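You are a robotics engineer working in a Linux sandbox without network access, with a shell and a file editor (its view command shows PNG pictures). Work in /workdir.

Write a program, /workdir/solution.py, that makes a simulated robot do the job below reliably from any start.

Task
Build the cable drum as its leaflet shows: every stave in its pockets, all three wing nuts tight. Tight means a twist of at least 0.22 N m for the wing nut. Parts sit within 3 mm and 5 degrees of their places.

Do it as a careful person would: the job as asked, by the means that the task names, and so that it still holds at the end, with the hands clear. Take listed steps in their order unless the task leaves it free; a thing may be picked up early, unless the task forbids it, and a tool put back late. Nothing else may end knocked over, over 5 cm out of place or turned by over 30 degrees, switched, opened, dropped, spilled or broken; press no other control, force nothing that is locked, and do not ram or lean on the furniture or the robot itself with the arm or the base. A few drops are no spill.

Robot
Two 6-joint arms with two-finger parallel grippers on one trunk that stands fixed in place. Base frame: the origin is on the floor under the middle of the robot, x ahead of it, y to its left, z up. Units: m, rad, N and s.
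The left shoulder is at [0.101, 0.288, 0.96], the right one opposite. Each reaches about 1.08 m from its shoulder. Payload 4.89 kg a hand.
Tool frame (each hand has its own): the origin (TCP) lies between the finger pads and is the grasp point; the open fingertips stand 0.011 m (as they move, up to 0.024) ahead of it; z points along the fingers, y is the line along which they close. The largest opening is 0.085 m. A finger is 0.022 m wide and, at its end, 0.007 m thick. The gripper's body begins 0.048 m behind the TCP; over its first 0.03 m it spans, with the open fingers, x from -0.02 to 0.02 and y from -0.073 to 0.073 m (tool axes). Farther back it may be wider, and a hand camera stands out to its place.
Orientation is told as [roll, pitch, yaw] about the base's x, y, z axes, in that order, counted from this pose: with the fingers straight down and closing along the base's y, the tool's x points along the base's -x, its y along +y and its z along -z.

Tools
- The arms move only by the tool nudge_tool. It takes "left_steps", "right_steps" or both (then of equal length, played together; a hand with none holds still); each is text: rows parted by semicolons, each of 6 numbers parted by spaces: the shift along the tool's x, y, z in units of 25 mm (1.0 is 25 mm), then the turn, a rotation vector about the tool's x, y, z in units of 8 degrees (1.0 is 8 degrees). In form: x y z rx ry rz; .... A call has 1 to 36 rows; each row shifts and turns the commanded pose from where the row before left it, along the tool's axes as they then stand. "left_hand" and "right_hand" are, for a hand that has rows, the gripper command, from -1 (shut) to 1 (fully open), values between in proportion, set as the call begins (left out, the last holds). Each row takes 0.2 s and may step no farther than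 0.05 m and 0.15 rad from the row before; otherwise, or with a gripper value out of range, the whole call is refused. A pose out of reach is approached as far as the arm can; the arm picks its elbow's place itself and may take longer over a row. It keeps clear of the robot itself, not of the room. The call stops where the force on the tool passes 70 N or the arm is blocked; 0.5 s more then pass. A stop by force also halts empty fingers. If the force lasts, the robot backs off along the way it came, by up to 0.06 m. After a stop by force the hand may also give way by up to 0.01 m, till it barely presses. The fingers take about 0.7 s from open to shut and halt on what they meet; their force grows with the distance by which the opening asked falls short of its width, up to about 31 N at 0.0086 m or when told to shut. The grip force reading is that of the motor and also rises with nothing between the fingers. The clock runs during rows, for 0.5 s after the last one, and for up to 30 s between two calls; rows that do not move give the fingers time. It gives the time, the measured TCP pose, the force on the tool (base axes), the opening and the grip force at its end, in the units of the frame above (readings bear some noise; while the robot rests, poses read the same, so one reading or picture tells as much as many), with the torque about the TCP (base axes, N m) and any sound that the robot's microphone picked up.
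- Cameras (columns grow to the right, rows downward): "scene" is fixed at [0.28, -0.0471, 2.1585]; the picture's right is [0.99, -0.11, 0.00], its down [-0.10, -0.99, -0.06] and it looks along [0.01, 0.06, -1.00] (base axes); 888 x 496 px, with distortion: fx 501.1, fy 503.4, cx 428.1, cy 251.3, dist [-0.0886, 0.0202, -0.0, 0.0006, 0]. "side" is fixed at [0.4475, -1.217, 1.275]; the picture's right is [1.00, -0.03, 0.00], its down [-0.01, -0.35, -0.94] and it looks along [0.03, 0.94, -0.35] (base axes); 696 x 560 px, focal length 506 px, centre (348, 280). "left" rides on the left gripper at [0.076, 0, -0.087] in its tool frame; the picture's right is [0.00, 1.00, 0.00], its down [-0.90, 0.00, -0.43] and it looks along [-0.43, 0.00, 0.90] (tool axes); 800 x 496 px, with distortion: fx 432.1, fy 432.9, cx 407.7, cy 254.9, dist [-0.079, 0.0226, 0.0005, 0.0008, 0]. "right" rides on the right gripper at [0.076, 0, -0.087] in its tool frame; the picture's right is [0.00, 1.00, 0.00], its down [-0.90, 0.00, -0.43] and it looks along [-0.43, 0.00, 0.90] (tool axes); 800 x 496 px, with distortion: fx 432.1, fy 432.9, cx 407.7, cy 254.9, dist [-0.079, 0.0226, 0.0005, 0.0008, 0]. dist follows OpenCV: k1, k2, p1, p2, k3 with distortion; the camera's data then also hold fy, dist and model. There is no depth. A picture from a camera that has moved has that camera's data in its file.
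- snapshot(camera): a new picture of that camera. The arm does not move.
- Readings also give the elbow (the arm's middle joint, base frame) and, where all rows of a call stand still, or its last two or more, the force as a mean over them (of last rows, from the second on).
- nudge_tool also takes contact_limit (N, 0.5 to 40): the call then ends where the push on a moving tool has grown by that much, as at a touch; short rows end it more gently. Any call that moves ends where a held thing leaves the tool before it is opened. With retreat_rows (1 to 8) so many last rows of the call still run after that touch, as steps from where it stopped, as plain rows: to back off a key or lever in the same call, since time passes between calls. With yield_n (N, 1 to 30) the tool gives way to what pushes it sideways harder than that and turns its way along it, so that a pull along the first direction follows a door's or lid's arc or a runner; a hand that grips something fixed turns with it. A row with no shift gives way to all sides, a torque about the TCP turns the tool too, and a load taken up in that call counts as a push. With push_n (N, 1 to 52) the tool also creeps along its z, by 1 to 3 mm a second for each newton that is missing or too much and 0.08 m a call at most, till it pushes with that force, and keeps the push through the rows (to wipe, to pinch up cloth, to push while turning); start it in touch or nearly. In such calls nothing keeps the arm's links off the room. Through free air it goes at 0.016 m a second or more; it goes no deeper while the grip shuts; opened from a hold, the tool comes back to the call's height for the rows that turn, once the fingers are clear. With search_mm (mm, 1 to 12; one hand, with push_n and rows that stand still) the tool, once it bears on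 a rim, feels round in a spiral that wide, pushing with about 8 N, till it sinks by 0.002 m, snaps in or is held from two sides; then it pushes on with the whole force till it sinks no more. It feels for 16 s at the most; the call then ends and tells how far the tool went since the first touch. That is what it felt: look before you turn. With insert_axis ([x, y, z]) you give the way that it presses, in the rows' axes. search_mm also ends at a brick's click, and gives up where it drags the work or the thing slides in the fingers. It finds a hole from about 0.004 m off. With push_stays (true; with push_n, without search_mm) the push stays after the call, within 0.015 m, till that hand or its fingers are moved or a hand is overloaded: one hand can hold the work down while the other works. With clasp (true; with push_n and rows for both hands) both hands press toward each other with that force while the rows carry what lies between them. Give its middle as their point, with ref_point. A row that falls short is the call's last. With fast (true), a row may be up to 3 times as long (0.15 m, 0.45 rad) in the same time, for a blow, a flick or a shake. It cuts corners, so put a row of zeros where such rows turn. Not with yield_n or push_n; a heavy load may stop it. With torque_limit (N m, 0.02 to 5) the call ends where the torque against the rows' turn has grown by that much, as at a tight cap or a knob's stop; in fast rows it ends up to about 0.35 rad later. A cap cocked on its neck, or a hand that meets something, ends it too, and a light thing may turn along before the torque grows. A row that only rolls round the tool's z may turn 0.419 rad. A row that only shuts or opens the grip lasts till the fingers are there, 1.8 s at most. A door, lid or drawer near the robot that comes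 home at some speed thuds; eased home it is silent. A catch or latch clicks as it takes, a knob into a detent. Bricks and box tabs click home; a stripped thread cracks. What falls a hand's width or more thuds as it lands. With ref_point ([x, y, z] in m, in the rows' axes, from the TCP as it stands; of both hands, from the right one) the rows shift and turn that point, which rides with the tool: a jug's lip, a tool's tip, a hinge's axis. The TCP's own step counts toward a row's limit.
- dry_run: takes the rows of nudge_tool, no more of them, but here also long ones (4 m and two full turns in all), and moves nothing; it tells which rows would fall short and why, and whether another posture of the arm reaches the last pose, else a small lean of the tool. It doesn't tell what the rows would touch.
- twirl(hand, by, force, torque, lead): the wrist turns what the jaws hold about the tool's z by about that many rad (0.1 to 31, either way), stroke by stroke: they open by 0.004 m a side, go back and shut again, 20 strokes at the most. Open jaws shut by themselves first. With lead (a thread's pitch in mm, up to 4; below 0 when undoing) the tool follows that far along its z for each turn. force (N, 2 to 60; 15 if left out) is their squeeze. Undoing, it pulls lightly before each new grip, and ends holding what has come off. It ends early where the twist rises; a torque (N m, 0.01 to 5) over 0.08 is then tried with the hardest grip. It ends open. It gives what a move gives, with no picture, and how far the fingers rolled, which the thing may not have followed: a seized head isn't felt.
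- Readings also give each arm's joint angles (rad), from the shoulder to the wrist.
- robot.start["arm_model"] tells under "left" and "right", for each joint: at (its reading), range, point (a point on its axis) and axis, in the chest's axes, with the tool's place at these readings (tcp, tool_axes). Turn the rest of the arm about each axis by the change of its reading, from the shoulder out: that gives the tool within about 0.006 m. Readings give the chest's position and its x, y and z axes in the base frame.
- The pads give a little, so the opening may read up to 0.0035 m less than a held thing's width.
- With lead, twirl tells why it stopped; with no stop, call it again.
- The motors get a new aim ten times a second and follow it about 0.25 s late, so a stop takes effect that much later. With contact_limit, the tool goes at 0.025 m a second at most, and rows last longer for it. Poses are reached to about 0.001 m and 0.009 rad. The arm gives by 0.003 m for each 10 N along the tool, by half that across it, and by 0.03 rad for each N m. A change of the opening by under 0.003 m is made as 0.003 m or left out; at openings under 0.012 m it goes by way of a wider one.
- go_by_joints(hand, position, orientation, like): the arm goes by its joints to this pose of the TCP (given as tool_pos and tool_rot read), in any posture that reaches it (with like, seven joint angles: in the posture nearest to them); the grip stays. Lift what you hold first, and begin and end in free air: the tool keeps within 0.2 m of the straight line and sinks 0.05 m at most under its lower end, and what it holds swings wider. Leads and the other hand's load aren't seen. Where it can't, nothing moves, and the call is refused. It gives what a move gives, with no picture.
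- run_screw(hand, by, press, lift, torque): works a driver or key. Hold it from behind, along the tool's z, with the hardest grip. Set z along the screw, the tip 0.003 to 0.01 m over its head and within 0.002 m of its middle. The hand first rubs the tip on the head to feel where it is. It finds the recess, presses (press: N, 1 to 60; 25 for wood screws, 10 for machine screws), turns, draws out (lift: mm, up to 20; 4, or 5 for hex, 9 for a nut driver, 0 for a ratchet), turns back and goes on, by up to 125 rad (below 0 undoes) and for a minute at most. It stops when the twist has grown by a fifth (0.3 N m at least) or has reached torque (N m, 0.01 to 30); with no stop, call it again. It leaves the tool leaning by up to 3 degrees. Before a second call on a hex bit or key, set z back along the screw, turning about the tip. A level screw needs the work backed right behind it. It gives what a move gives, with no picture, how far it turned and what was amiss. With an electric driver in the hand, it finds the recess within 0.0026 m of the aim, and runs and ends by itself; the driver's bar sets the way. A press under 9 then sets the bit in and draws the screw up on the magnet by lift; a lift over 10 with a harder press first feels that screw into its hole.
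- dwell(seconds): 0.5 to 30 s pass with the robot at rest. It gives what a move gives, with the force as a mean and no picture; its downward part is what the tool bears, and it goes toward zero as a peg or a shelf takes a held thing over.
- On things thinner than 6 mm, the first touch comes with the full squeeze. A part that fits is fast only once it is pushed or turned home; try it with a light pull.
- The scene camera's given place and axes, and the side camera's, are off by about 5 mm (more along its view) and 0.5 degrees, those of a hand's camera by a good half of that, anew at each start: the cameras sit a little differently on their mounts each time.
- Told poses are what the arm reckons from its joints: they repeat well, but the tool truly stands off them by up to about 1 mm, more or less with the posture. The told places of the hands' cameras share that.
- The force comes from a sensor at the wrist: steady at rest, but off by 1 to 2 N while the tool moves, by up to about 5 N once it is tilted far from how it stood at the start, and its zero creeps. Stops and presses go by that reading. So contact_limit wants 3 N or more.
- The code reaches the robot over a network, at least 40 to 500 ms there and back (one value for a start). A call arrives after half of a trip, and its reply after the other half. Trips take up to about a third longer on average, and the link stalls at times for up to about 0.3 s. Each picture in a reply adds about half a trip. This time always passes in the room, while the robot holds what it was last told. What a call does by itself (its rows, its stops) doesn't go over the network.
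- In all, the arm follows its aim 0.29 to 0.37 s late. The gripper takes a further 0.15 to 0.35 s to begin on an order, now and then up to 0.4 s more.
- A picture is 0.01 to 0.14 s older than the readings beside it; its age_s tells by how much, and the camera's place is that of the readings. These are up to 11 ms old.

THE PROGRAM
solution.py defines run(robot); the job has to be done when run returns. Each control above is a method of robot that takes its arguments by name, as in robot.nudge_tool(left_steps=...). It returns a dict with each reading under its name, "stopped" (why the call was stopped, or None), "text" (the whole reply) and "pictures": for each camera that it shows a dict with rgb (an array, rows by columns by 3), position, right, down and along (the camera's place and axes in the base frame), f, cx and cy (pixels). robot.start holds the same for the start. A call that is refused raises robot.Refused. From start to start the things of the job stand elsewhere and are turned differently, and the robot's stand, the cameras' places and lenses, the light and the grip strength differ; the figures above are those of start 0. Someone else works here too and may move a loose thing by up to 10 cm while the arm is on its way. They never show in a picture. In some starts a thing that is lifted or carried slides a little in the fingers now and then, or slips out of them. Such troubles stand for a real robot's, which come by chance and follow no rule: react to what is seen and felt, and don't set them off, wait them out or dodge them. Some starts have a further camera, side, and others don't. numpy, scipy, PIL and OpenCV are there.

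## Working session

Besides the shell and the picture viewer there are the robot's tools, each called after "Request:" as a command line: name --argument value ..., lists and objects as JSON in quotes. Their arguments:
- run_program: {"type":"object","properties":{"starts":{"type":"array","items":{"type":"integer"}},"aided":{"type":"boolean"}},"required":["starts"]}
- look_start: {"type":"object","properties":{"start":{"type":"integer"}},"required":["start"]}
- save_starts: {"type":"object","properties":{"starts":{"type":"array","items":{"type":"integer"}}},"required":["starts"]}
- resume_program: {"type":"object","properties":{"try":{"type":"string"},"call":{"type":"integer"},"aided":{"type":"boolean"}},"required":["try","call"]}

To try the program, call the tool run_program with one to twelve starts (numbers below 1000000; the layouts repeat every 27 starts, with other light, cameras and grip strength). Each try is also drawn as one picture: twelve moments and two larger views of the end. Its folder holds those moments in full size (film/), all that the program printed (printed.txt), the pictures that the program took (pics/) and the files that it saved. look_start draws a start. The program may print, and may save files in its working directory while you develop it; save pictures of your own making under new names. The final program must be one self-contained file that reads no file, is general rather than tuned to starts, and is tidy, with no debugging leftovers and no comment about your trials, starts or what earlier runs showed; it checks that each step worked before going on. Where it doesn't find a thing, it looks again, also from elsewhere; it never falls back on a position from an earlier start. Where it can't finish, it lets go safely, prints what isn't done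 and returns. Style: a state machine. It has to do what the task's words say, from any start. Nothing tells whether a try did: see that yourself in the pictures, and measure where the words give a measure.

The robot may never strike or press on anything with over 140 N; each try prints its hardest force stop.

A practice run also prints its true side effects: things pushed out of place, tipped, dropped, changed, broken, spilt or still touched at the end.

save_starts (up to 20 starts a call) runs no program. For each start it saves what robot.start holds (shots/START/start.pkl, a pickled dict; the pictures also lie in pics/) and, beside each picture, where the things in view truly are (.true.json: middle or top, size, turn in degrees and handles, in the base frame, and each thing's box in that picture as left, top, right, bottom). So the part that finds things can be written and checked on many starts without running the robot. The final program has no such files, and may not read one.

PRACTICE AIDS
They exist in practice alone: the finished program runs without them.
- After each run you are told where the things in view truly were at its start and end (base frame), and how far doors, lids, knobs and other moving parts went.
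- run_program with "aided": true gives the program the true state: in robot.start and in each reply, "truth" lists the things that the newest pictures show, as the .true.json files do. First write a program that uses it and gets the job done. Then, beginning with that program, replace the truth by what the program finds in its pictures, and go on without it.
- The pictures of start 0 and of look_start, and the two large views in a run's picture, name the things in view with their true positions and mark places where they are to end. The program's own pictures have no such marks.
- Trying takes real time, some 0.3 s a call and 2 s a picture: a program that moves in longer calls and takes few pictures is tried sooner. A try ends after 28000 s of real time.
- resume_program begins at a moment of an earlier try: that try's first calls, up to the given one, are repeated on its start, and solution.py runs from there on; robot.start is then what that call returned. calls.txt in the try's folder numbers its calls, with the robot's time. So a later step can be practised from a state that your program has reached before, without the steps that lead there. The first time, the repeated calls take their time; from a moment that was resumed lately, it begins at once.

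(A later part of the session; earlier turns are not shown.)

Request:
run_program --starts '[104,105,106,107,108,109,110,111]' --aided false

```text
start 104: the program ran to its end; ended at 1273 s after 643 calls; force stops 0; side effects: none; picture: runs/020_start104/film.png
truly, at the start (base frame, m): bolted drum flange middle [0.777, -0.063, 0.806], turned -1.0 degrees; bushed drum flange middle [0.81, -0.355, 0.783], turned -90.0 degrees; drum stave middle [0.82, 0.163, 0.796], turned -90.0 degrees; drum stave middle [0.82, 0.235, 0.796], turned -90.0 degrees; drum stave middle [0.82, 0.307, 0.796], turned -90.0 degrees; drum stave middle [0.875, 0.163, 0.796], turned -90.0 degrees; drum stave middle [0.875, 0.235, 0.796], turned -90.0 degrees; drum stave middle [0.875, 0.307, 0.796], turned -90.0 degrees; drum stave middle [0.93, 0.163, 0.796], turned -90.0 degrees; drum stave middle [0.93, 0.235, 0.796], turned -90.0 degrees; drum stave middle [0.93, 0.307, 0.796], turned -90.0 degrees; thick washer middle [0.944, 0.036, 0.744], turned 62.0 degrees; thick washer middle [1.021, 0.003, 0.744], turned -161.0 degrees; thick washer middle [0.767, 0.103, 0.744], turned -58.0 degrees; wing nut middle [0.657, 0.216, 0.748], turned -145.0 degrees; wing nut middle [0.691, 0.329, 0.748], turned -107.0 degrees
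truly, at the end (base frame, m): bolted drum flange middle [0.748, 0.0, 0.806], turned 14.0 degrees; bushed drum flange middle [0.748, 0.0, 0.854], turned -106.0 degrees; drum stave middle [0.766, -0.074, 0.797], turned -166.0 degrees; drum stave middle [0.803, 0.051, 0.797], turned -46.0 degrees; drum stave middle [0.676, 0.021, 0.797], turned -106.0 degrees; drum stave middle [0.808, -0.045, 0.797], turned -126.0 degrees; drum stave middle [0.756, 0.074, 0.797], turned -7.0 degrees; drum stave middle [0.679, -0.03, 0.797], turned -66.0 degrees; drum stave middle [0.823, 0.004, 0.797], turned -86.0 degrees; drum stave middle [0.706, 0.062, 0.797], turned -147.0 degrees; drum stave middle [0.715, -0.068, 0.797], turned 153.0 degrees; thick washer middle [0.796, -0.015, 0.858], turned 96.0 degrees; thick washer middle [0.712, -0.034, 0.858], turned 9.0 degrees; thick washer middle [0.736, 0.048, 0.858], turned -98.0 degrees; wing nut middle [0.736, 0.048, 0.872], turned -27.0 degrees; wing nut middle [0.712, -0.035, 0.872], turned -24.0 degrees
PICK: the fingers met something on their way down
PICK: the fingers met something on their way down
PICK: the nut has slipped
START_NUT: the nut sits askew in the fingers
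The drum is built.

start 105: the program ran to its end; ended at 1094 s after 539 calls; force stops 0; side effects: none; picture: runs/020_start105/film.png
truly, at the start (base frame, m): bolted drum flange middle [0.865, -0.052, 0.806], turned -84.0 degrees; bushed drum flange middle [0.81, -0.355, 0.783], turned -90.0 degrees; drum stave middle [0.82, 0.163, 0.796], turned -90.0 degrees; drum stave middle [0.82, 0.235, 0.796], turned -90.0 degrees; drum stave middle [0.82, 0.307, 0.796], turned -90.0 degrees; drum stave middle [0.875, 0.163, 0.796], turned -90.0 degrees; drum stave middle [0.875, 0.235, 0.796], turned -90.0 degrees; drum stave middle [0.875, 0.307, 0.796], turned -90.0 degrees; drum stave middle [0.93, 0.163, 0.796], turned -90.0 degrees; drum stave middle [0.93, 0.235, 0.796], turned -90.0 degrees; drum stave middle [0.93, 0.307, 0.796], turned -90.0 degrees; thick washer middle [0.689, -0.032, 0.744], turned -163.0 degrees; thick washer middle [0.7, 0.133, 0.744], turned 42.0 degrees; thick washer middle [0.638, 0.348, 0.744], turned -165.0 degrees; wing nut middle [0.64, 0.137, 0.748], turned -63.0 degrees; wing nut middle [0.741, 0.408, 0.748], turned -157.0 degrees
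truly, at the end (base frame, m): bolted drum flange middle [0.743, -0.009, 0.806], turned -70.0 degrees; bushed drum flange middle [0.743, -0.009, 0.854], turned -70.0 degrees; drum stave middle [0.756, -0.082, 0.797], turned -170.0 degrees; drum stave middle [0.8, 0.039, 0.797], turned -50.0 degrees; drum stave middle [0.673, 0.017, 0.797], turned -110.0 degrees; drum stave middle [0.801, -0.057, 0.797], turned -130.0 degrees; drum stave middle [0.756, 0.065, 0.797], turned -10.0 degrees; drum stave middle [0.672, -0.034, 0.797], turned -70.0 degrees; drum stave middle [0.819, -0.009, 0.797], turned -90.0 degrees; drum stave middle [0.706, 0.057, 0.797], turned -150.0 degrees; drum stave middle [0.706, -0.074, 0.797], turned 150.0 degrees; thick washer middle [0.705, 0.024, 0.858], turned -29.0 degrees; thick washer middle [0.79, 0.009, 0.858], turned 132.0 degrees; thick washer middle [0.735, -0.058, 0.858], turned 104.0 degrees; wing nut middle [0.705, 0.024, 0.872], turned -139.0 degrees; wing nut middle [0.734, -0.058, 0.872], turned 10.0 degrees
STAGE: the washer has slipped
SET_STAVE: the stave has slipped
The drum is built.

start 106: the program ran to its end; ended at 1257 s after 555 calls; force stops 0; side effects: none; picture: runs/020_start106/film.png
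truly, at the start (base frame, m): bolted drum flange middle [0.856, -0.054, 0.806], turned -87.0 degrees; bushed drum flange middle [0.81, -0.355, 0.783], turned -90.0 degrees; drum stave middle [0.82, 0.163, 0.796], turned -90.0 degrees; drum stave middle [0.82, 0.235, 0.796], turned -90.0 degrees; drum stave middle [0.82, 0.307, 0.796], turned -90.0 degrees; drum stave middle [0.875, 0.163, 0.796], turned -90.0 degrees; drum stave middle [0.875, 0.235, 0.796], turned -90.0 degrees; drum stave middle [0.875, 0.307, 0.796], turned -90.0 degrees; drum stave middle [0.93, 0.163, 0.796], turned -90.0 degrees; drum stave middle [0.93, 0.235, 0.796], turned -90.0 degrees; drum stave middle [0.93, 0.307, 0.796], turned -90.0 degrees; thick washer middle [0.657, -0.105, 0.744], turned 54.0 degrees; thick washer middle [0.629, 0.087, 0.744], turned -121.0 degrees; thick washer middle [0.69, 0.122, 0.744], turned 10.0 degrees; wing nut middle [0.749, 0.374, 0.748], turned 149.0 degrees; wing nut middle [0.691, 0.02, 0.748], turned 70.0 degrees
truly, at the end (base frame, m): bolted drum flange middle [0.745, -0.004, 0.806], turned -71.0 degrees; bushed drum flange middle [0.745, -0.004, 0.854], turned -71.0 degrees; drum stave middle [0.756, -0.078, 0.797], turned -171.0 degrees; drum stave middle [0.803, 0.043, 0.797], turned -51.0 degrees; drum stave middle [0.674, 0.023, 0.797], turned -111.0 degrees; drum stave middle [0.802, -0.054, 0.797], turned -131.0 degrees; drum stave middle [0.76, 0.07, 0.797], turned -11.0 degrees; drum stave middle [0.674, -0.028, 0.797], turned -71.0 degrees; drum stave middle [0.819, -0.005, 0.797], turned -91.0 degrees; drum stave middle [0.709, 0.062, 0.797], turned -151.0 degrees; drum stave middle [0.706, -0.068, 0.797], turned 149.0 degrees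; thick washer middle [0.707, 0.029, 0.858], turned -154.0 degrees; thick washer middle [0.735, -0.053, 0.858], turned 146.0 degrees; thick washer middle [0.793, 0.013, 0.858], turned 41.0 degrees; wing nut middle [0.735, -0.053, 0.872], turned -36.0 degrees; wing nut middle [0.792, 0.013, 0.872], turned 166.0 degrees
PICK: the washer is not where it was
The drum is built.

start 107: the program ran to its end; ended at 1202 s after 553 calls; force stops 0; side effects: none; picture: runs/020_start107/film.png
truly, at the start (base frame, m): bolted drum flange middle [0.871, -0.071, 0.806], turned -96.0 degrees; bushed drum flange middle [0.81, -0.355, 0.783], turned -90.0 degrees; drum stave middle [0.82, 0.163, 0.796], turned -90.0 degrees; drum stave middle [0.82, 0.235, 0.796], turned -90.0 degrees; drum stave middle [0.82, 0.307, 0.796], turned -90.0 degrees; drum stave middle [0.875, 0.163, 0.796], turned -90.0 degrees; drum stave middle [0.875, 0.235, 0.796], turned -90.0 degrees; drum stave middle [0.875, 0.307, 0.796], turned -90.0 degrees; drum stave middle [0.93, 0.163, 0.796], turned -90.0 degrees; drum stave middle [0.93, 0.235, 0.796], turned -90.0 degrees; drum stave middle [0.93, 0.307, 0.796], turned -90.0 degrees; thick washer middle [0.738, 0.122, 0.744], turned -17.0 degrees; thick washer middle [1.068, 0.294, 0.744], turned 121.0 degrees; thick washer middle [0.696, 0.179, 0.744], turned 138.0 degrees; wing nut middle [0.96, 0.168, 0.748], turned 75.0 degrees; wing nut middle [0.717, 0.259, 0.748], turned -88.0 degrees
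truly, at the end (base frame, m): bolted drum flange middle [0.746, -0.003, 0.806], turned -71.0 degrees; bushed drum flange middle [0.747, -0.003, 0.854], turned -71.0 degrees; drum stave middle [0.758, -0.078, 0.797], turned -171.0 degrees; drum stave middle [0.805, 0.044, 0.797], turned -51.0 degrees; drum stave middle [0.677, 0.024, 0.797], turned -112.0 degrees; drum stave middle [0.803, -0.053, 0.797], turned -131.0 degrees; drum stave middle [0.762, 0.07, 0.797], turned -11.0 degrees; drum stave middle [0.675, -0.027, 0.797], turned -71.0 degrees; drum stave middle [0.821, -0.005, 0.797], turned -92.0 degrees; drum stave middle [0.71, 0.062, 0.797], turned -152.0 degrees; drum stave middle [0.707, -0.067, 0.797], turned 148.0 degrees; thick washer middle [0.794, 0.013, 0.858], turned 53.0 degrees; thick washer middle [0.709, 0.03, 0.858], turned -155.0 degrees; thick washer middle [0.737, -0.052, 0.858], turned 100.0 degrees; wing nut middle [0.737, -0.052, 0.872], turned 148.0 degrees; wing nut middle [0.709, 0.03, 0.872], turned -23.0 degrees
STAGE: the nut has slipped
RECOVER: the nut has slipped
RECOVER: the nut is not where it was
The drum is built.

start 108: the program ran to its end; ended at 1329 s after 614 calls; force stops 0; side effects: none; picture: runs/020_start108/film.png
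truly, at the start (base frame, m): bolted drum flange middle [0.794, -0.058, 0.806], turned 12.0 degrees; bushed drum flange middle [0.81, -0.355, 0.783], turned -90.0 degrees; drum stave middle [0.82, 0.163, 0.796], turned -90.0 degrees; drum stave middle [0.82, 0.235, 0.796], turned -90.0 degrees; drum stave middle [0.82, 0.307, 0.796], turned -90.0 degrees; drum stave middle [0.875, 0.163, 0.796], turned -90.0 degrees; drum stave middle [0.875, 0.235, 0.796], turned -90.0 degrees; drum stave middle [0.875, 0.307, 0.796], turned -90.0 degrees; drum stave middle [0.93, 0.163, 0.796], turned -90.0 degrees; drum stave middle [0.93, 0.235, 0.796], turned -90.0 degrees; drum stave middle [0.93, 0.307, 0.796], turned -90.0 degrees; thick washer middle [0.706, 0.179, 0.744], turned -144.0 degrees; thick washer middle [0.762, 0.193, 0.744], turned 95.0 degrees; thick washer middle [1.008, 0.323, 0.744], turned -87.0 degrees; wing nut middle [0.756, 0.272, 0.748], turned -17.0 degrees; wing nut middle [0.708, 0.351, 0.748], turned -126.0 degrees
truly, at the end (base frame, m): bolted drum flange middle [0.749, -0.002, 0.806], turned 30.0 degrees; bushed drum flange middle [0.749, -0.002, 0.854], turned -91.0 degrees; drum stave middle [0.735, -0.076, 0.797], turned 169.0 degrees; drum stave middle [0.82, 0.023, 0.797], turned -71.0 degrees; drum stave middle [0.692, 0.046, 0.797], turned -131.0 degrees; drum stave middle [0.785, -0.068, 0.797], turned -150.0 degrees; drum stave middle [0.787, 0.062, 0.797], turned -30.0 degrees; drum stave middle [0.674, -0.002, 0.797], turned -91.0 degrees; drum stave middle [0.819, -0.029, 0.797], turned -111.0 degrees; drum stave middle [0.736, 0.072, 0.797], turned 10.0 degrees; drum stave middle [0.691, -0.05, 0.797], turned -50.0 degrees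; thick washer middle [0.724, -0.046, 0.858], turned 65.0 degrees; thick washer middle [0.724, 0.042, 0.858], turned -57.0 degrees; thick washer middle [0.799, -0.003, 0.858], turned -79.0 degrees; wing nut middle [0.724, 0.041, 0.872], turned -35.0 degrees; wing nut middle [0.723, -0.046, 0.872], turned 151.0 degrees
START_NUT: the nut sits askew in the fingers
STAGE: the nut has slipped
START_NUT: the nut sits askew in the fingers
START_NUT: the nut has slipped
The drum is built.

start 109: the program ran to its end; ended at 1044 s after 503 calls; force stops 0; side effects: none; picture: runs/020_start109/film.png
truly, at the start (base frame, m): bolted drum flange middle [0.789, -0.087, 0.806], turned -180.0 degrees; bushed drum flange middle [0.81, -0.355, 0.783], turned -90.0 degrees; drum stave middle [0.82, 0.163, 0.796], turned -90.0 degrees; drum stave middle [0.82, 0.235, 0.796], turned -90.0 degrees; drum stave middle [0.82, 0.307, 0.796], turned -90.0 degrees; drum stave middle [0.875, 0.163, 0.796], turned -90.0 degrees; drum stave middle [0.875, 0.235, 0.796], turned -90.0 degrees; drum stave middle [0.875, 0.307, 0.796], turned -90.0 degrees; drum stave middle [0.93, 0.163, 0.796], turned -90.0 degrees; drum stave middle [0.93, 0.235, 0.796], turned -90.0 degrees; drum stave middle [0.93, 0.307, 0.796], turned -90.0 degrees; thick washer middle [0.677, 0.247, 0.744], turned 46.0 degrees; thick washer middle [0.77, 0.229, 0.744], turned 152.0 degrees; thick washer middle [0.914, 0.09, 0.744], turned 109.0 degrees; wing nut middle [0.625, -0.2, 0.748], turned 97.0 degrees; wing nut middle [0.719, 0.103, 0.748], turned 59.0 degrees
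truly, at the end (base frame, m): bolted drum flange middle [0.743, -0.008, 0.806], turned 163.0 degrees; bushed drum flange middle [0.744, -0.008, 0.854], turned -77.0 degrees; drum stave middle [0.747, -0.083, 0.797], turned -177.0 degrees; drum stave middle [0.807, 0.032, 0.797], turned -58.0 degrees; drum stave middle [0.677, 0.026, 0.797], turned -117.0 degrees; drum stave middle [0.794, -0.063, 0.797], turned -137.0 degrees; drum stave middle [0.766, 0.064, 0.797], turned -17.0 degrees; drum stave middle [0.67, -0.024, 0.797], turned -77.0 degrees; drum stave middle [0.818, -0.018, 0.797], turned -97.0 degrees; drum stave middle [0.715, 0.061, 0.797], turned 23.0 degrees; drum stave middle [0.698, -0.068, 0.797], turned 143.0 degrees; thick washer middle [0.71, 0.028, 0.858], turned 155.0 degrees; thick washer middle [0.793, 0.003, 0.858], turned -166.0 degrees; thick washer middle [0.729, -0.056, 0.858], turned -131.0 degrees; wing nut middle [0.729, -0.056, 0.872], turned -165.0 degrees; wing nut middle [0.792, 0.003, 0.872], turned 170.0 degrees
The drum is built.

start 110: the program ran to its end; ended at 1289 s after 623 calls; force stops 0; side effects: none; picture: runs/020_start110/film.png
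truly, at the start (base frame, m): bolted drum flange middle [0.792, -0.055, 0.806], turned 74.0 degrees; bushed drum flange middle [0.81, -0.355, 0.783], turned -90.0 degrees; drum stave middle [0.82, 0.163, 0.796], turned -90.0 degrees; drum stave middle [0.82, 0.235, 0.796], turned -90.0 degrees; drum stave middle [0.82, 0.307, 0.796], turned -90.0 degrees; drum stave middle [0.875, 0.163, 0.796], turned -90.0 degrees; drum stave middle [0.875, 0.235, 0.796], turned -90.0 degrees; drum stave middle [0.875, 0.307, 0.796], turned -90.0 degrees; drum stave middle [0.93, 0.163, 0.796], turned -90.0 degrees; drum stave middle [0.93, 0.235, 0.796], turned -90.0 degrees; drum stave middle [0.93, 0.307, 0.796], turned -90.0 degrees; thick washer middle [0.712, 0.193, 0.744], turned 62.0 degrees; thick washer middle [1.066, 0.317, 0.744], turned -16.0 degrees; thick washer middle [0.723, 0.31, 0.744], turned 83.0 degrees; wing nut middle [0.701, 0.373, 0.748], turned -25.0 degrees; wing nut middle [0.617, 0.301, 0.748], turned -180.0 degrees
truly, at the end (base frame, m): bolted drum flange middle [0.744, -0.007, 0.806], turned 63.0 degrees; bushed drum flange middle [0.745, -0.006, 0.854], turned -57.0 degrees; drum stave middle [0.723, -0.078, 0.797], turned -17.0 degrees; drum stave middle [0.818, 0.011, 0.797], turned -77.0 degrees; drum stave middle [0.693, 0.048, 0.797], turned -137.0 degrees; drum stave middle [0.774, -0.075, 0.797], turned 24.0 degrees; drum stave middle [0.789, 0.054, 0.797], turned -37.0 degrees; drum stave middle [0.67, 0.002, 0.797], turned -97.0 degrees; drum stave middle [0.811, -0.04, 0.797], turned -117.0 degrees; drum stave middle [0.74, 0.068, 0.797], turned 3.0 degrees; drum stave middle [0.682, -0.048, 0.797], turned -57.0 degrees; thick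 washer middle [0.786, 0.022, 0.858], turned 154.0 degrees; thick washer middle [0.747, -0.056, 0.858], turned 70.0 degrees; thick washer middle [0.7, 0.016, 0.858], turned -159.0 degrees; wing nut middle [0.7, 0.016, 0.872], turned -22.0 degrees; wing nut middle [0.786, 0.021, 0.872], turned -8.0 degrees
SET_COVER: the cover does not go into its place
STAGE: the nut has slipped
The drum is built.

start 111: the program ran to its end; ended at 891 s after 362 calls; force stops 0; side effects: none; picture: runs/020_start111/film.png
truly, at the start (base frame, m): bolted drum flange middle [0.858, -0.061, 0.806], turned 96.0 degrees; bushed drum flange middle [0.81, -0.355, 0.783], turned -90.0 degrees; drum stave middle [0.82, 0.163, 0.796], turned -90.0 degrees; drum stave middle [0.82, 0.235, 0.796], turned -90.0 degrees; drum stave middle [0.82, 0.307, 0.796], turned -90.0 degrees; drum stave middle [0.875, 0.163, 0.796], turned -90.0 degrees; drum stave middle [0.875, 0.235, 0.796], turned -90.0 degrees; drum stave middle [0.875, 0.307, 0.796], turned -90.0 degrees; drum stave middle [0.93, 0.163, 0.796], turned -90.0 degrees; drum stave middle [0.93, 0.235, 0.796], turned -90.0 degrees; drum stave middle [0.93, 0.307, 0.796], turned -90.0 degrees; thick washer middle [0.638, 0.218, 0.744], turned 69.0 degrees; thick washer middle [0.646, -0.13, 0.744], turned -47.0 degrees; thick washer middle [0.993, 0.174, 0.744], turned 69.0 degrees; wing nut middle [0.722, 0.107, 0.748], turned -172.0 degrees; wing nut middle [0.867, 0.117, 0.748], turned -9.0 degrees
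truly, at the end (base frame, m): bolted drum flange middle [0.746, -0.003, 0.806], turned 82.0 degrees; bushed drum flange middle [0.81, -0.355, 0.783], turned -90.0 degrees; drum stave middle [0.642, -0.156, 0.79], turned -180.0 degrees; drum stave middle [0.82, 0.235, 0.796], turned -90.0 degrees; drum stave middle [0.82, 0.307, 0.796], turned -90.0 degrees; drum stave middle [0.875, 0.163, 0.796], turned -90.0 degrees; drum stave middle [0.875, 0.235, 0.796], turned -90.0 degrees; drum stave middle [0.875, 0.307, 0.796], turned -90.0 degrees; drum stave middle [0.93, 0.163, 0.796], turned -90.0 degrees; drum stave middle [0.93, 0.235, 0.796], turned -90.0 degrees; drum stave middle [0.93, 0.307, 0.796], turned -90.0 degrees; thick washer middle [0.638, 0.218, 0.744], turned 69.0 degrees; thick washer middle [0.7, -0.214, 0.744], turned -1.0 degrees; thick washer middle [0.993, 0.174, 0.744], turned 69.0 degrees; wing nut middle [0.705, 0.198, 0.75], turned 67.0 degrees; wing nut middle [0.691, 0.297, 0.75], turned 89.0 degrees
PICK: the nut is not where it was
PICK: the nut is not where it was
SET_STAVE: the stave has slipped
STAGE: the stave is not where it was
PICK: the nut is not where it was
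PICK: the stave has slipped
SET_STAVE: the stave has slipped
SET_STAVE: the stave does not go into its place
Not done: 9 staves, 1 top flange, 3 washers and 3 nuts are not in place; 3 nuts are not tight.
```

```bash
cd /workdir; cmp solution.py runs/020_start111/solution.py && echo same; ls runs/020_start111/pics | wc -l; head -c 1500 runs/020_start111/calls.txt; echo; cat runs/020_start111/printed.txt; cat dev/calls.py
```

```text
same
228
1 2.8 s nudge_tool
2 5.8 s nudge_tool
3 6.2 s snapshot
4 8.7 s nudge_tool
5 9.1 s snapshot
6 12.0 s nudge_tool
7 12.4 s snapshot
8 16.7 s nudge_tool
9 19.4 s nudge_tool
10 19.9 s snapshot
11 22.6 s nudge_tool
12 23.0 s snapshot
13 26.1 s nudge_tool
14 26.7 s snapshot
15 29.2 s nudge_tool
16 29.7 s snapshot
17 48.0 s nudge_tool
18 51.5 s nudge_tool
19 53.2 s nudge_tool
20 67.6 s nudge_tool
21 72.0 s nudge_tool
22 72.4 s snapshot
23 75.3 s nudge_tool
24 79.6 s nudge_tool
25 82.6 s nudge_tool
26 83.0 s snapshot
27 85.9 s nudge_tool
28 86.4 s snapshot
29 89.5 s nudge_tool
30 90.0 s snapshot
31 93.1 s nudge_tool
32 93.5 s snapshot
33 96.8 s nudge_tool
34 99.8 s nudge_tool
35 100.2 s snapshot
36 103.4 s nudge_tool
37 103.8 s snapshot
38 107.4 s nudge_tool
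39 107.8 s snapshot
40 110.9 s nudge_tool
41 111.4 s snapshot
42 128.0 s nudge_tool
43 128.4 s snapshot
44 132.6 s nudge_tool
45 133.0 s snapshot
46 135.7 s nudge_tool
47 140.0 s nudge_tool
48 143.4 s nudge_tool
49 143.8 s snapshot
50 146.3 s nudge_tool
51 146.9 s snapshot
52 149.8 s nudge_tool
53 150.3 s snapshot
54 153.4 s nudge_tool
55 156.1 s nudge_tool
56 156.5 s snapshot
57 159.4 s nudge_tool
58 159.9 s snapshot
59 163.0 s nudge_tool
60 163.5 s snapshot
61 166.0 s nudge_tool
62 166.5 s snapshot
63 179.8 s nudge_tool
64 180.2 s snapshot
65 183.8 s nudge_tool
66 186.4 s nudge_tool
67 188.5 s nudge_tool
68 195.9 s nudge_tool
69 196.4 s snapshot
70 198.8 s nudge_tool
71 201.3 s nudge_tool
72 202.9 s nudge_tool
73 204.6 s nudge_t
PICK: the nut is not where it was
PICK: the nut is not where it was
SET_STAVE: the stave has slipped
STAGE: the stave is not where it was
PICK: the nut is not where it was
PICK: the stave has slipped
SET_STAVE: the stave has slipped
SET_STAVE: the stave does not go into its place
Not done: 9 staves, 1 top flange, 3 washers and 3 nuts are not in place; 3 nuts are not tight.
import sys,pickle,numpy as np
def readlog(run):
    out=[];f=open(f'/workdir/runs/{run}/log.pkl','rb')
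    while True:
        try: out.append(pickle.load(f))
        except Exception: return out
L=readlog(sys.argv[1]);rng=[]
for a in sys.argv[2:]:
    if a=='-t':continue
    p=a.split('-');rng+=range(int(p[0]),int(p[-1])+1)
for i in rng:
    if i>=len(L):break
    n,k,r=L[i]
    if n=='snapshot': print(i,'snap',k['camera']);continue
    h='left' if 'left_steps' in k or k.get('hand')=='left' else 'right'
    rows=k.get(h+'_steps','').count(';')+1
    print(i,h[0],f'r{rows}',{a.replace(h+'_',''):round(b,2) if isinstance(b,float) else b for a,b in k.items() if 'steps' not in a},'t',r['clock'],(np.array(r[h+'_tool_pos'])*1000).round(1).tolist(),np.degrees(r[h+'_tool_rot']).round(1).tolist(),'F',r[h+'_contact_force'],'T',r[h+'_wrist_torque'],'w',r[h+'_width'],r[h+'_finger_force'],r['stopped'] or '',r.get('sound') or r.get('sounds') or '')
    if '-t' in sys.argv: print(r['text'])
```

View /workdir/runs/020_start111/film.png

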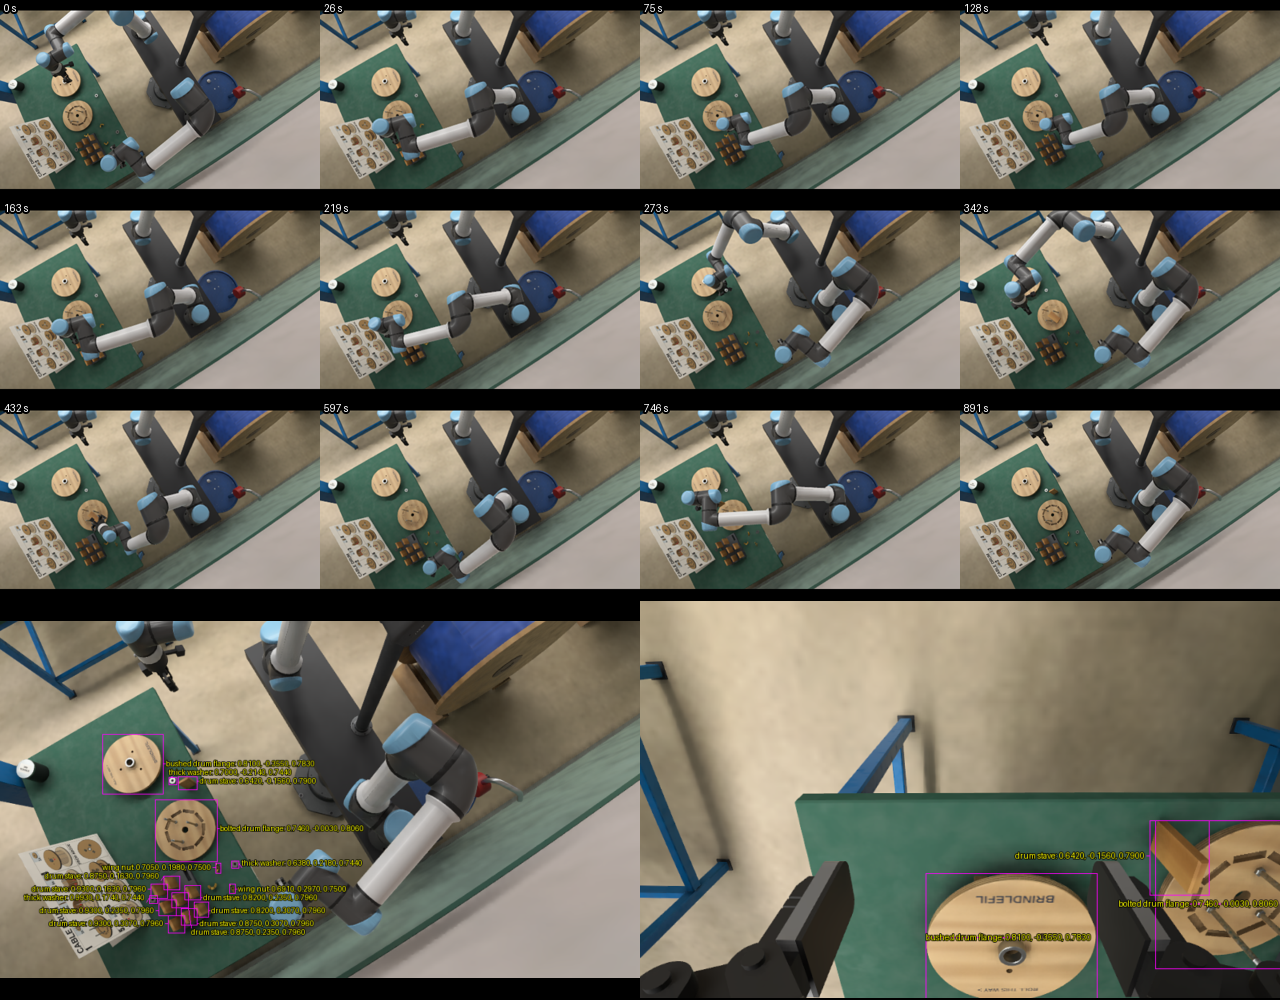

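```bash
cd /workdir; ls runs/020_start111/pics | grep png | tr '\n' ' '; echo; cat runs/020_start111/pics/064_left.json 2>/dev/null | head -c 700; echo; cat dev/mont.py; cat dev/off.py
```

```text
000_left.png 000_right.png 000_scene.png 000_side.png 004_right.png 006_right.png 009_right.png 013_left.png 015_left.png 018_left.png 020_left.png 029_left.png 035_right.png 037_right.png 040_right.png 042_right.png 046_left.png 049_left.png 051_left.png 054_left.png 057_left.png 059_left.png 065_right.png 067_right.png 069_right.png 073_left.png 075_left.png 078_left.png 080_left.png 083_left.png 089_left.png 096_left.png 101_left.png 108_left.png 115_left.png 119_right.png 124_right.png 131_right.png 134_right.png 142_right.png 146_left.png 156_right.png 158_right.png 161_right.png 163_right.png 166_left.png 168_left.png 170_left.png 173_left.png 177_right.png 179_right.png 181_right.png 184_left.png 186_left.png 189_left.png 191_left.png 194_left.png 199_left.png 206_left.png 210_right.png 212_right.png 214_right.png 218_left.png 220_left.png 222_left.png 224_left.png 227_left.png 231_right.png 233_right.png 235_right.png 237_right.png 241_left.png 243_left.png 245_left.png 247_left.png 250_left.png 255_left.png 261_left.png 265_left.png 273_right.png 275_right.png 277_right.png 281_left.png 283_left.png 285_left.png 287_left.png 289_left.png 299_right.png 301_right.png 303_right.png 305_right.png 308_left.png 310_left.png 313_left.png 315_left.png 317_left.png 323_left.png 327_left.png 333_left.png 337_left.png 341_left.png 346_left.png 351_left.png 356_left.png 362_left.png 366_left.png 372_left.png 379_left.png 383_left.png 387_left.png 393_left.png 399_left.png 401_left.png 408_left.png 

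import sys,cv2,numpy as np
d=sys.argv[1];cols=int(sys.argv[2]);sc=float(sys.argv[3]);names=sys.argv[4:]
ims=[]
for n in names:
    crop=None
    if ':' in n: n,c=n.split(':');crop=list(map(int,c.split(',')))
    i=cv2.imread(f'{d}/{n}'+('' if n.endswith('.png') else '.png'))
    if crop:i=i[crop[1]:crop[3],crop[0]:crop[2]]
    i=cv2.resize(i,None,fx=sc,fy=sc,interpolation=cv2.INTER_CUBIC if sc>1 else cv2.INTER_AREA)
    cv2.putText(i,n[-22:],(3,14),0,0.5,(0,255,255),1);ims.append(i)
H=max(i.shape[0] for i in ims);W=max(i.shape[1] for i in ims)
ims=[cv2.copyMakeBorder(i,0,H-i.shape[0],0,W-i.shape[1],0) for i in ims]
while len(ims)%cols:ims.append(ims[0]*0)
cv2.imwrite('/workdir/v/a.png',np.vstack([np.hstack(ims[k:k+cols]) for k in range(0,len(ims),cols)]))
import pickle,glob,json,time,sys,os
for _f in sorted(glob.glob('/workdir/src/*.py')): exec(compile(open(_f).read(),_f,'exec'))
np.set_printoptions(precision=4,suppress=True,linewidth=200)
def toolpose(l,h): return Pose(l[h+'_tool_pos'],Rotation.from_euler('xyz',l[h+'_tool_rot']).as_matrix()@DOWN)
_M={}
def startinfo(s,h):
    if (s,h) not in _M:
        d=pickle.load(open(f'/workdir/shots/{s}/start.pkl','rb'));_M[s,h]=find_mount([d['pictures'][h]]),find_balance([d['pictures'][h]])
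    return _M[s,h]
def old(f,h,s=0):
    d=pickle.load(open('/workdir/runs/'+f+'.pkl','rb'));m,c=startinfo(s,h);v=View(d['pic'],toolpose(d['last'],h),m,d['last'][h+'_width'],c);v.width=d['last'][h+'_width'];return v
def show(p): return (p.p*1000).round(2),np.degrees(Rotation.from_matrix(p.R).as_euler('xyz')).round(2)
def overlay(v,items,crop=None,sc=2,ch=None,label=None):
    im=np.clip(v.rgb,0,255).astype(np.uint8)[:,:,::-1].copy();im=(255*(im/255.)**0.75).astype(np.uint8)
    if ch: x=v.images[ch];im=np.dstack([np.clip(x*255 if ch.startswith('is_') else x*2.5+100,0,255).astype(np.uint8)]*3)
    im[v.shown==0,2]=np.minimum(im[v.shown==0,2].astype(int)+25,255)
    im=cv2.resize(im,None,fx=sc,fy=sc,interpolation=cv2.INTER_CUBIC if sc>=1 else cv2.INTER_AREA)
    for shape,pose in items:
        e=shape.edges(v,pose)
        if len(e):
          for q in v.project(pose(e[:,0])): cv2.circle(im,tuple(np.round(((q+.5)*sc-.5)*8).astype(int)),8,(255,0,255),-1,shift=3)
    if crop is not None: x0,y0,x1,y1=[max(0,int(c*sc)) for c in crop];im=im[y0:y1,x0:x1].copy()
    if label is not None: cv2.putText(im,str(label),(3,14),0,0.5,(0,255,255),1)
    return im
def grid(ims,cols,name='a'):
    H=max(i.shape[0] for i in ims);W=max(i.shape[1] for i in ims)
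    ims=[cv2.copyMakeBorder(i,0,H-i.shape[0],0,W-i.shape[1],0) for i in ims]
    while len(ims)%cols:ims.append(ims[0]*0)
    cv2.imwrite(f'/workdir/v/{name}.png',np.vstack([np.hstack(ims[k:k+cols]) for k in range(0,len(ims),cols)]))
def readlog(run):
    out=[];f=open(f'/workdir/runs/{run}/log.pkl','rb')
    while True:
        try: out.append(pickle.load(f))
        except Exception: return out
def shots_of(run):
    log=readlog(run);rd=dict(log[0][2]);files=sorted(glob.glob(f'/workdir/runs/{run}/pics/*.png'),key=lambda f:int(os.path.basename(f).split('_')[0]))
    files=[f for f in files if not os.path.basename(f).startswith('000')];out=[]
    for i,(n,a,r) in enumerate(log[1:]):
        if n=='snapshot':
            if len(out)>=len(files):break
            h=a['camera'];out.append(dict(side=h,pic=dict(r['pictures'][h]),file=files[len(out)],tool=toolpose(rd,h),width=rd[h+'_width'],call=i+1,clock=rd['clock'],truth=r.get('truth')))
        elif n!='note': rd.update(r)
    return out
def pic_of(s): s['pic']['rgb']=cv2.imread(s['file'])[:,:,::-1];return s['pic']
def cal_of(run,S):
    f=f'/workdir/runs/{run}/cal.pkl'
    if os.path.exists(f): return {h:(Pose(*m),b) for h,(m,b) in pickle.load(open(f,'rb')).items()}
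    c={}
    for h in('left','right'):
        ps=[pic_of(s) for s in [s for s in S if s['side']==h and s['width']>0.084][:3]]
        c[h]=(find_mount(ps),find_balance(ps)) if ps else startinfo(int(run.split('start')[1]),h)
    pickle.dump({h:((m.p,m.R),b) for h,(m,b) in c.items()},open(f,'wb'));return c
def views_of(run,which=None):
    S=shots_of(run);c=cal_of(run,S);vs=[]
    for k,s in enumerate(S):
        if which is not None and not(which(s) if callable(which) else s['call'] in which):continue
        v=View(pic_of(s),s['tool'],c[s['side']][0],s['width'],c[s['side']][1]);v.__dict__.update({k:s[k] for k in('side','tool','width','call','clock','truth')});vs.append(v)
    return vs
def truth_of(s):
    T={}
    for f in glob.glob(f'/workdir/shots/{s%27}/pics/*.true.json'):
        d=json.load(open(f));d=d if isinstance(d,list) else d.get('things',d)
        for t in d: T[t['name'],tuple(t['centre'])]=t
    return list(T.values())
import gzip
_h=open('/workdir/dev/harness.py').read();exec(_h[_h.index('def _plain'):_h.index('def save_job')])
def bench_at(run,call):
    k=max(c for c in (int(f.split('_')[-1][:-3]) for f in glob.glob(f'/workdir/runs/{run}/state_*.gz')) if c<=call)
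    b=Bench();b.__dict__.update({k:_unplain(v) for k,v in pickle.load(gzip.open(f'/workdir/runs/{run}/state_{k}.gz','rb'))['bench'].items()});return b
def true_of(v,name): return [t for t in v.truth or [] if name in t['name']]
```

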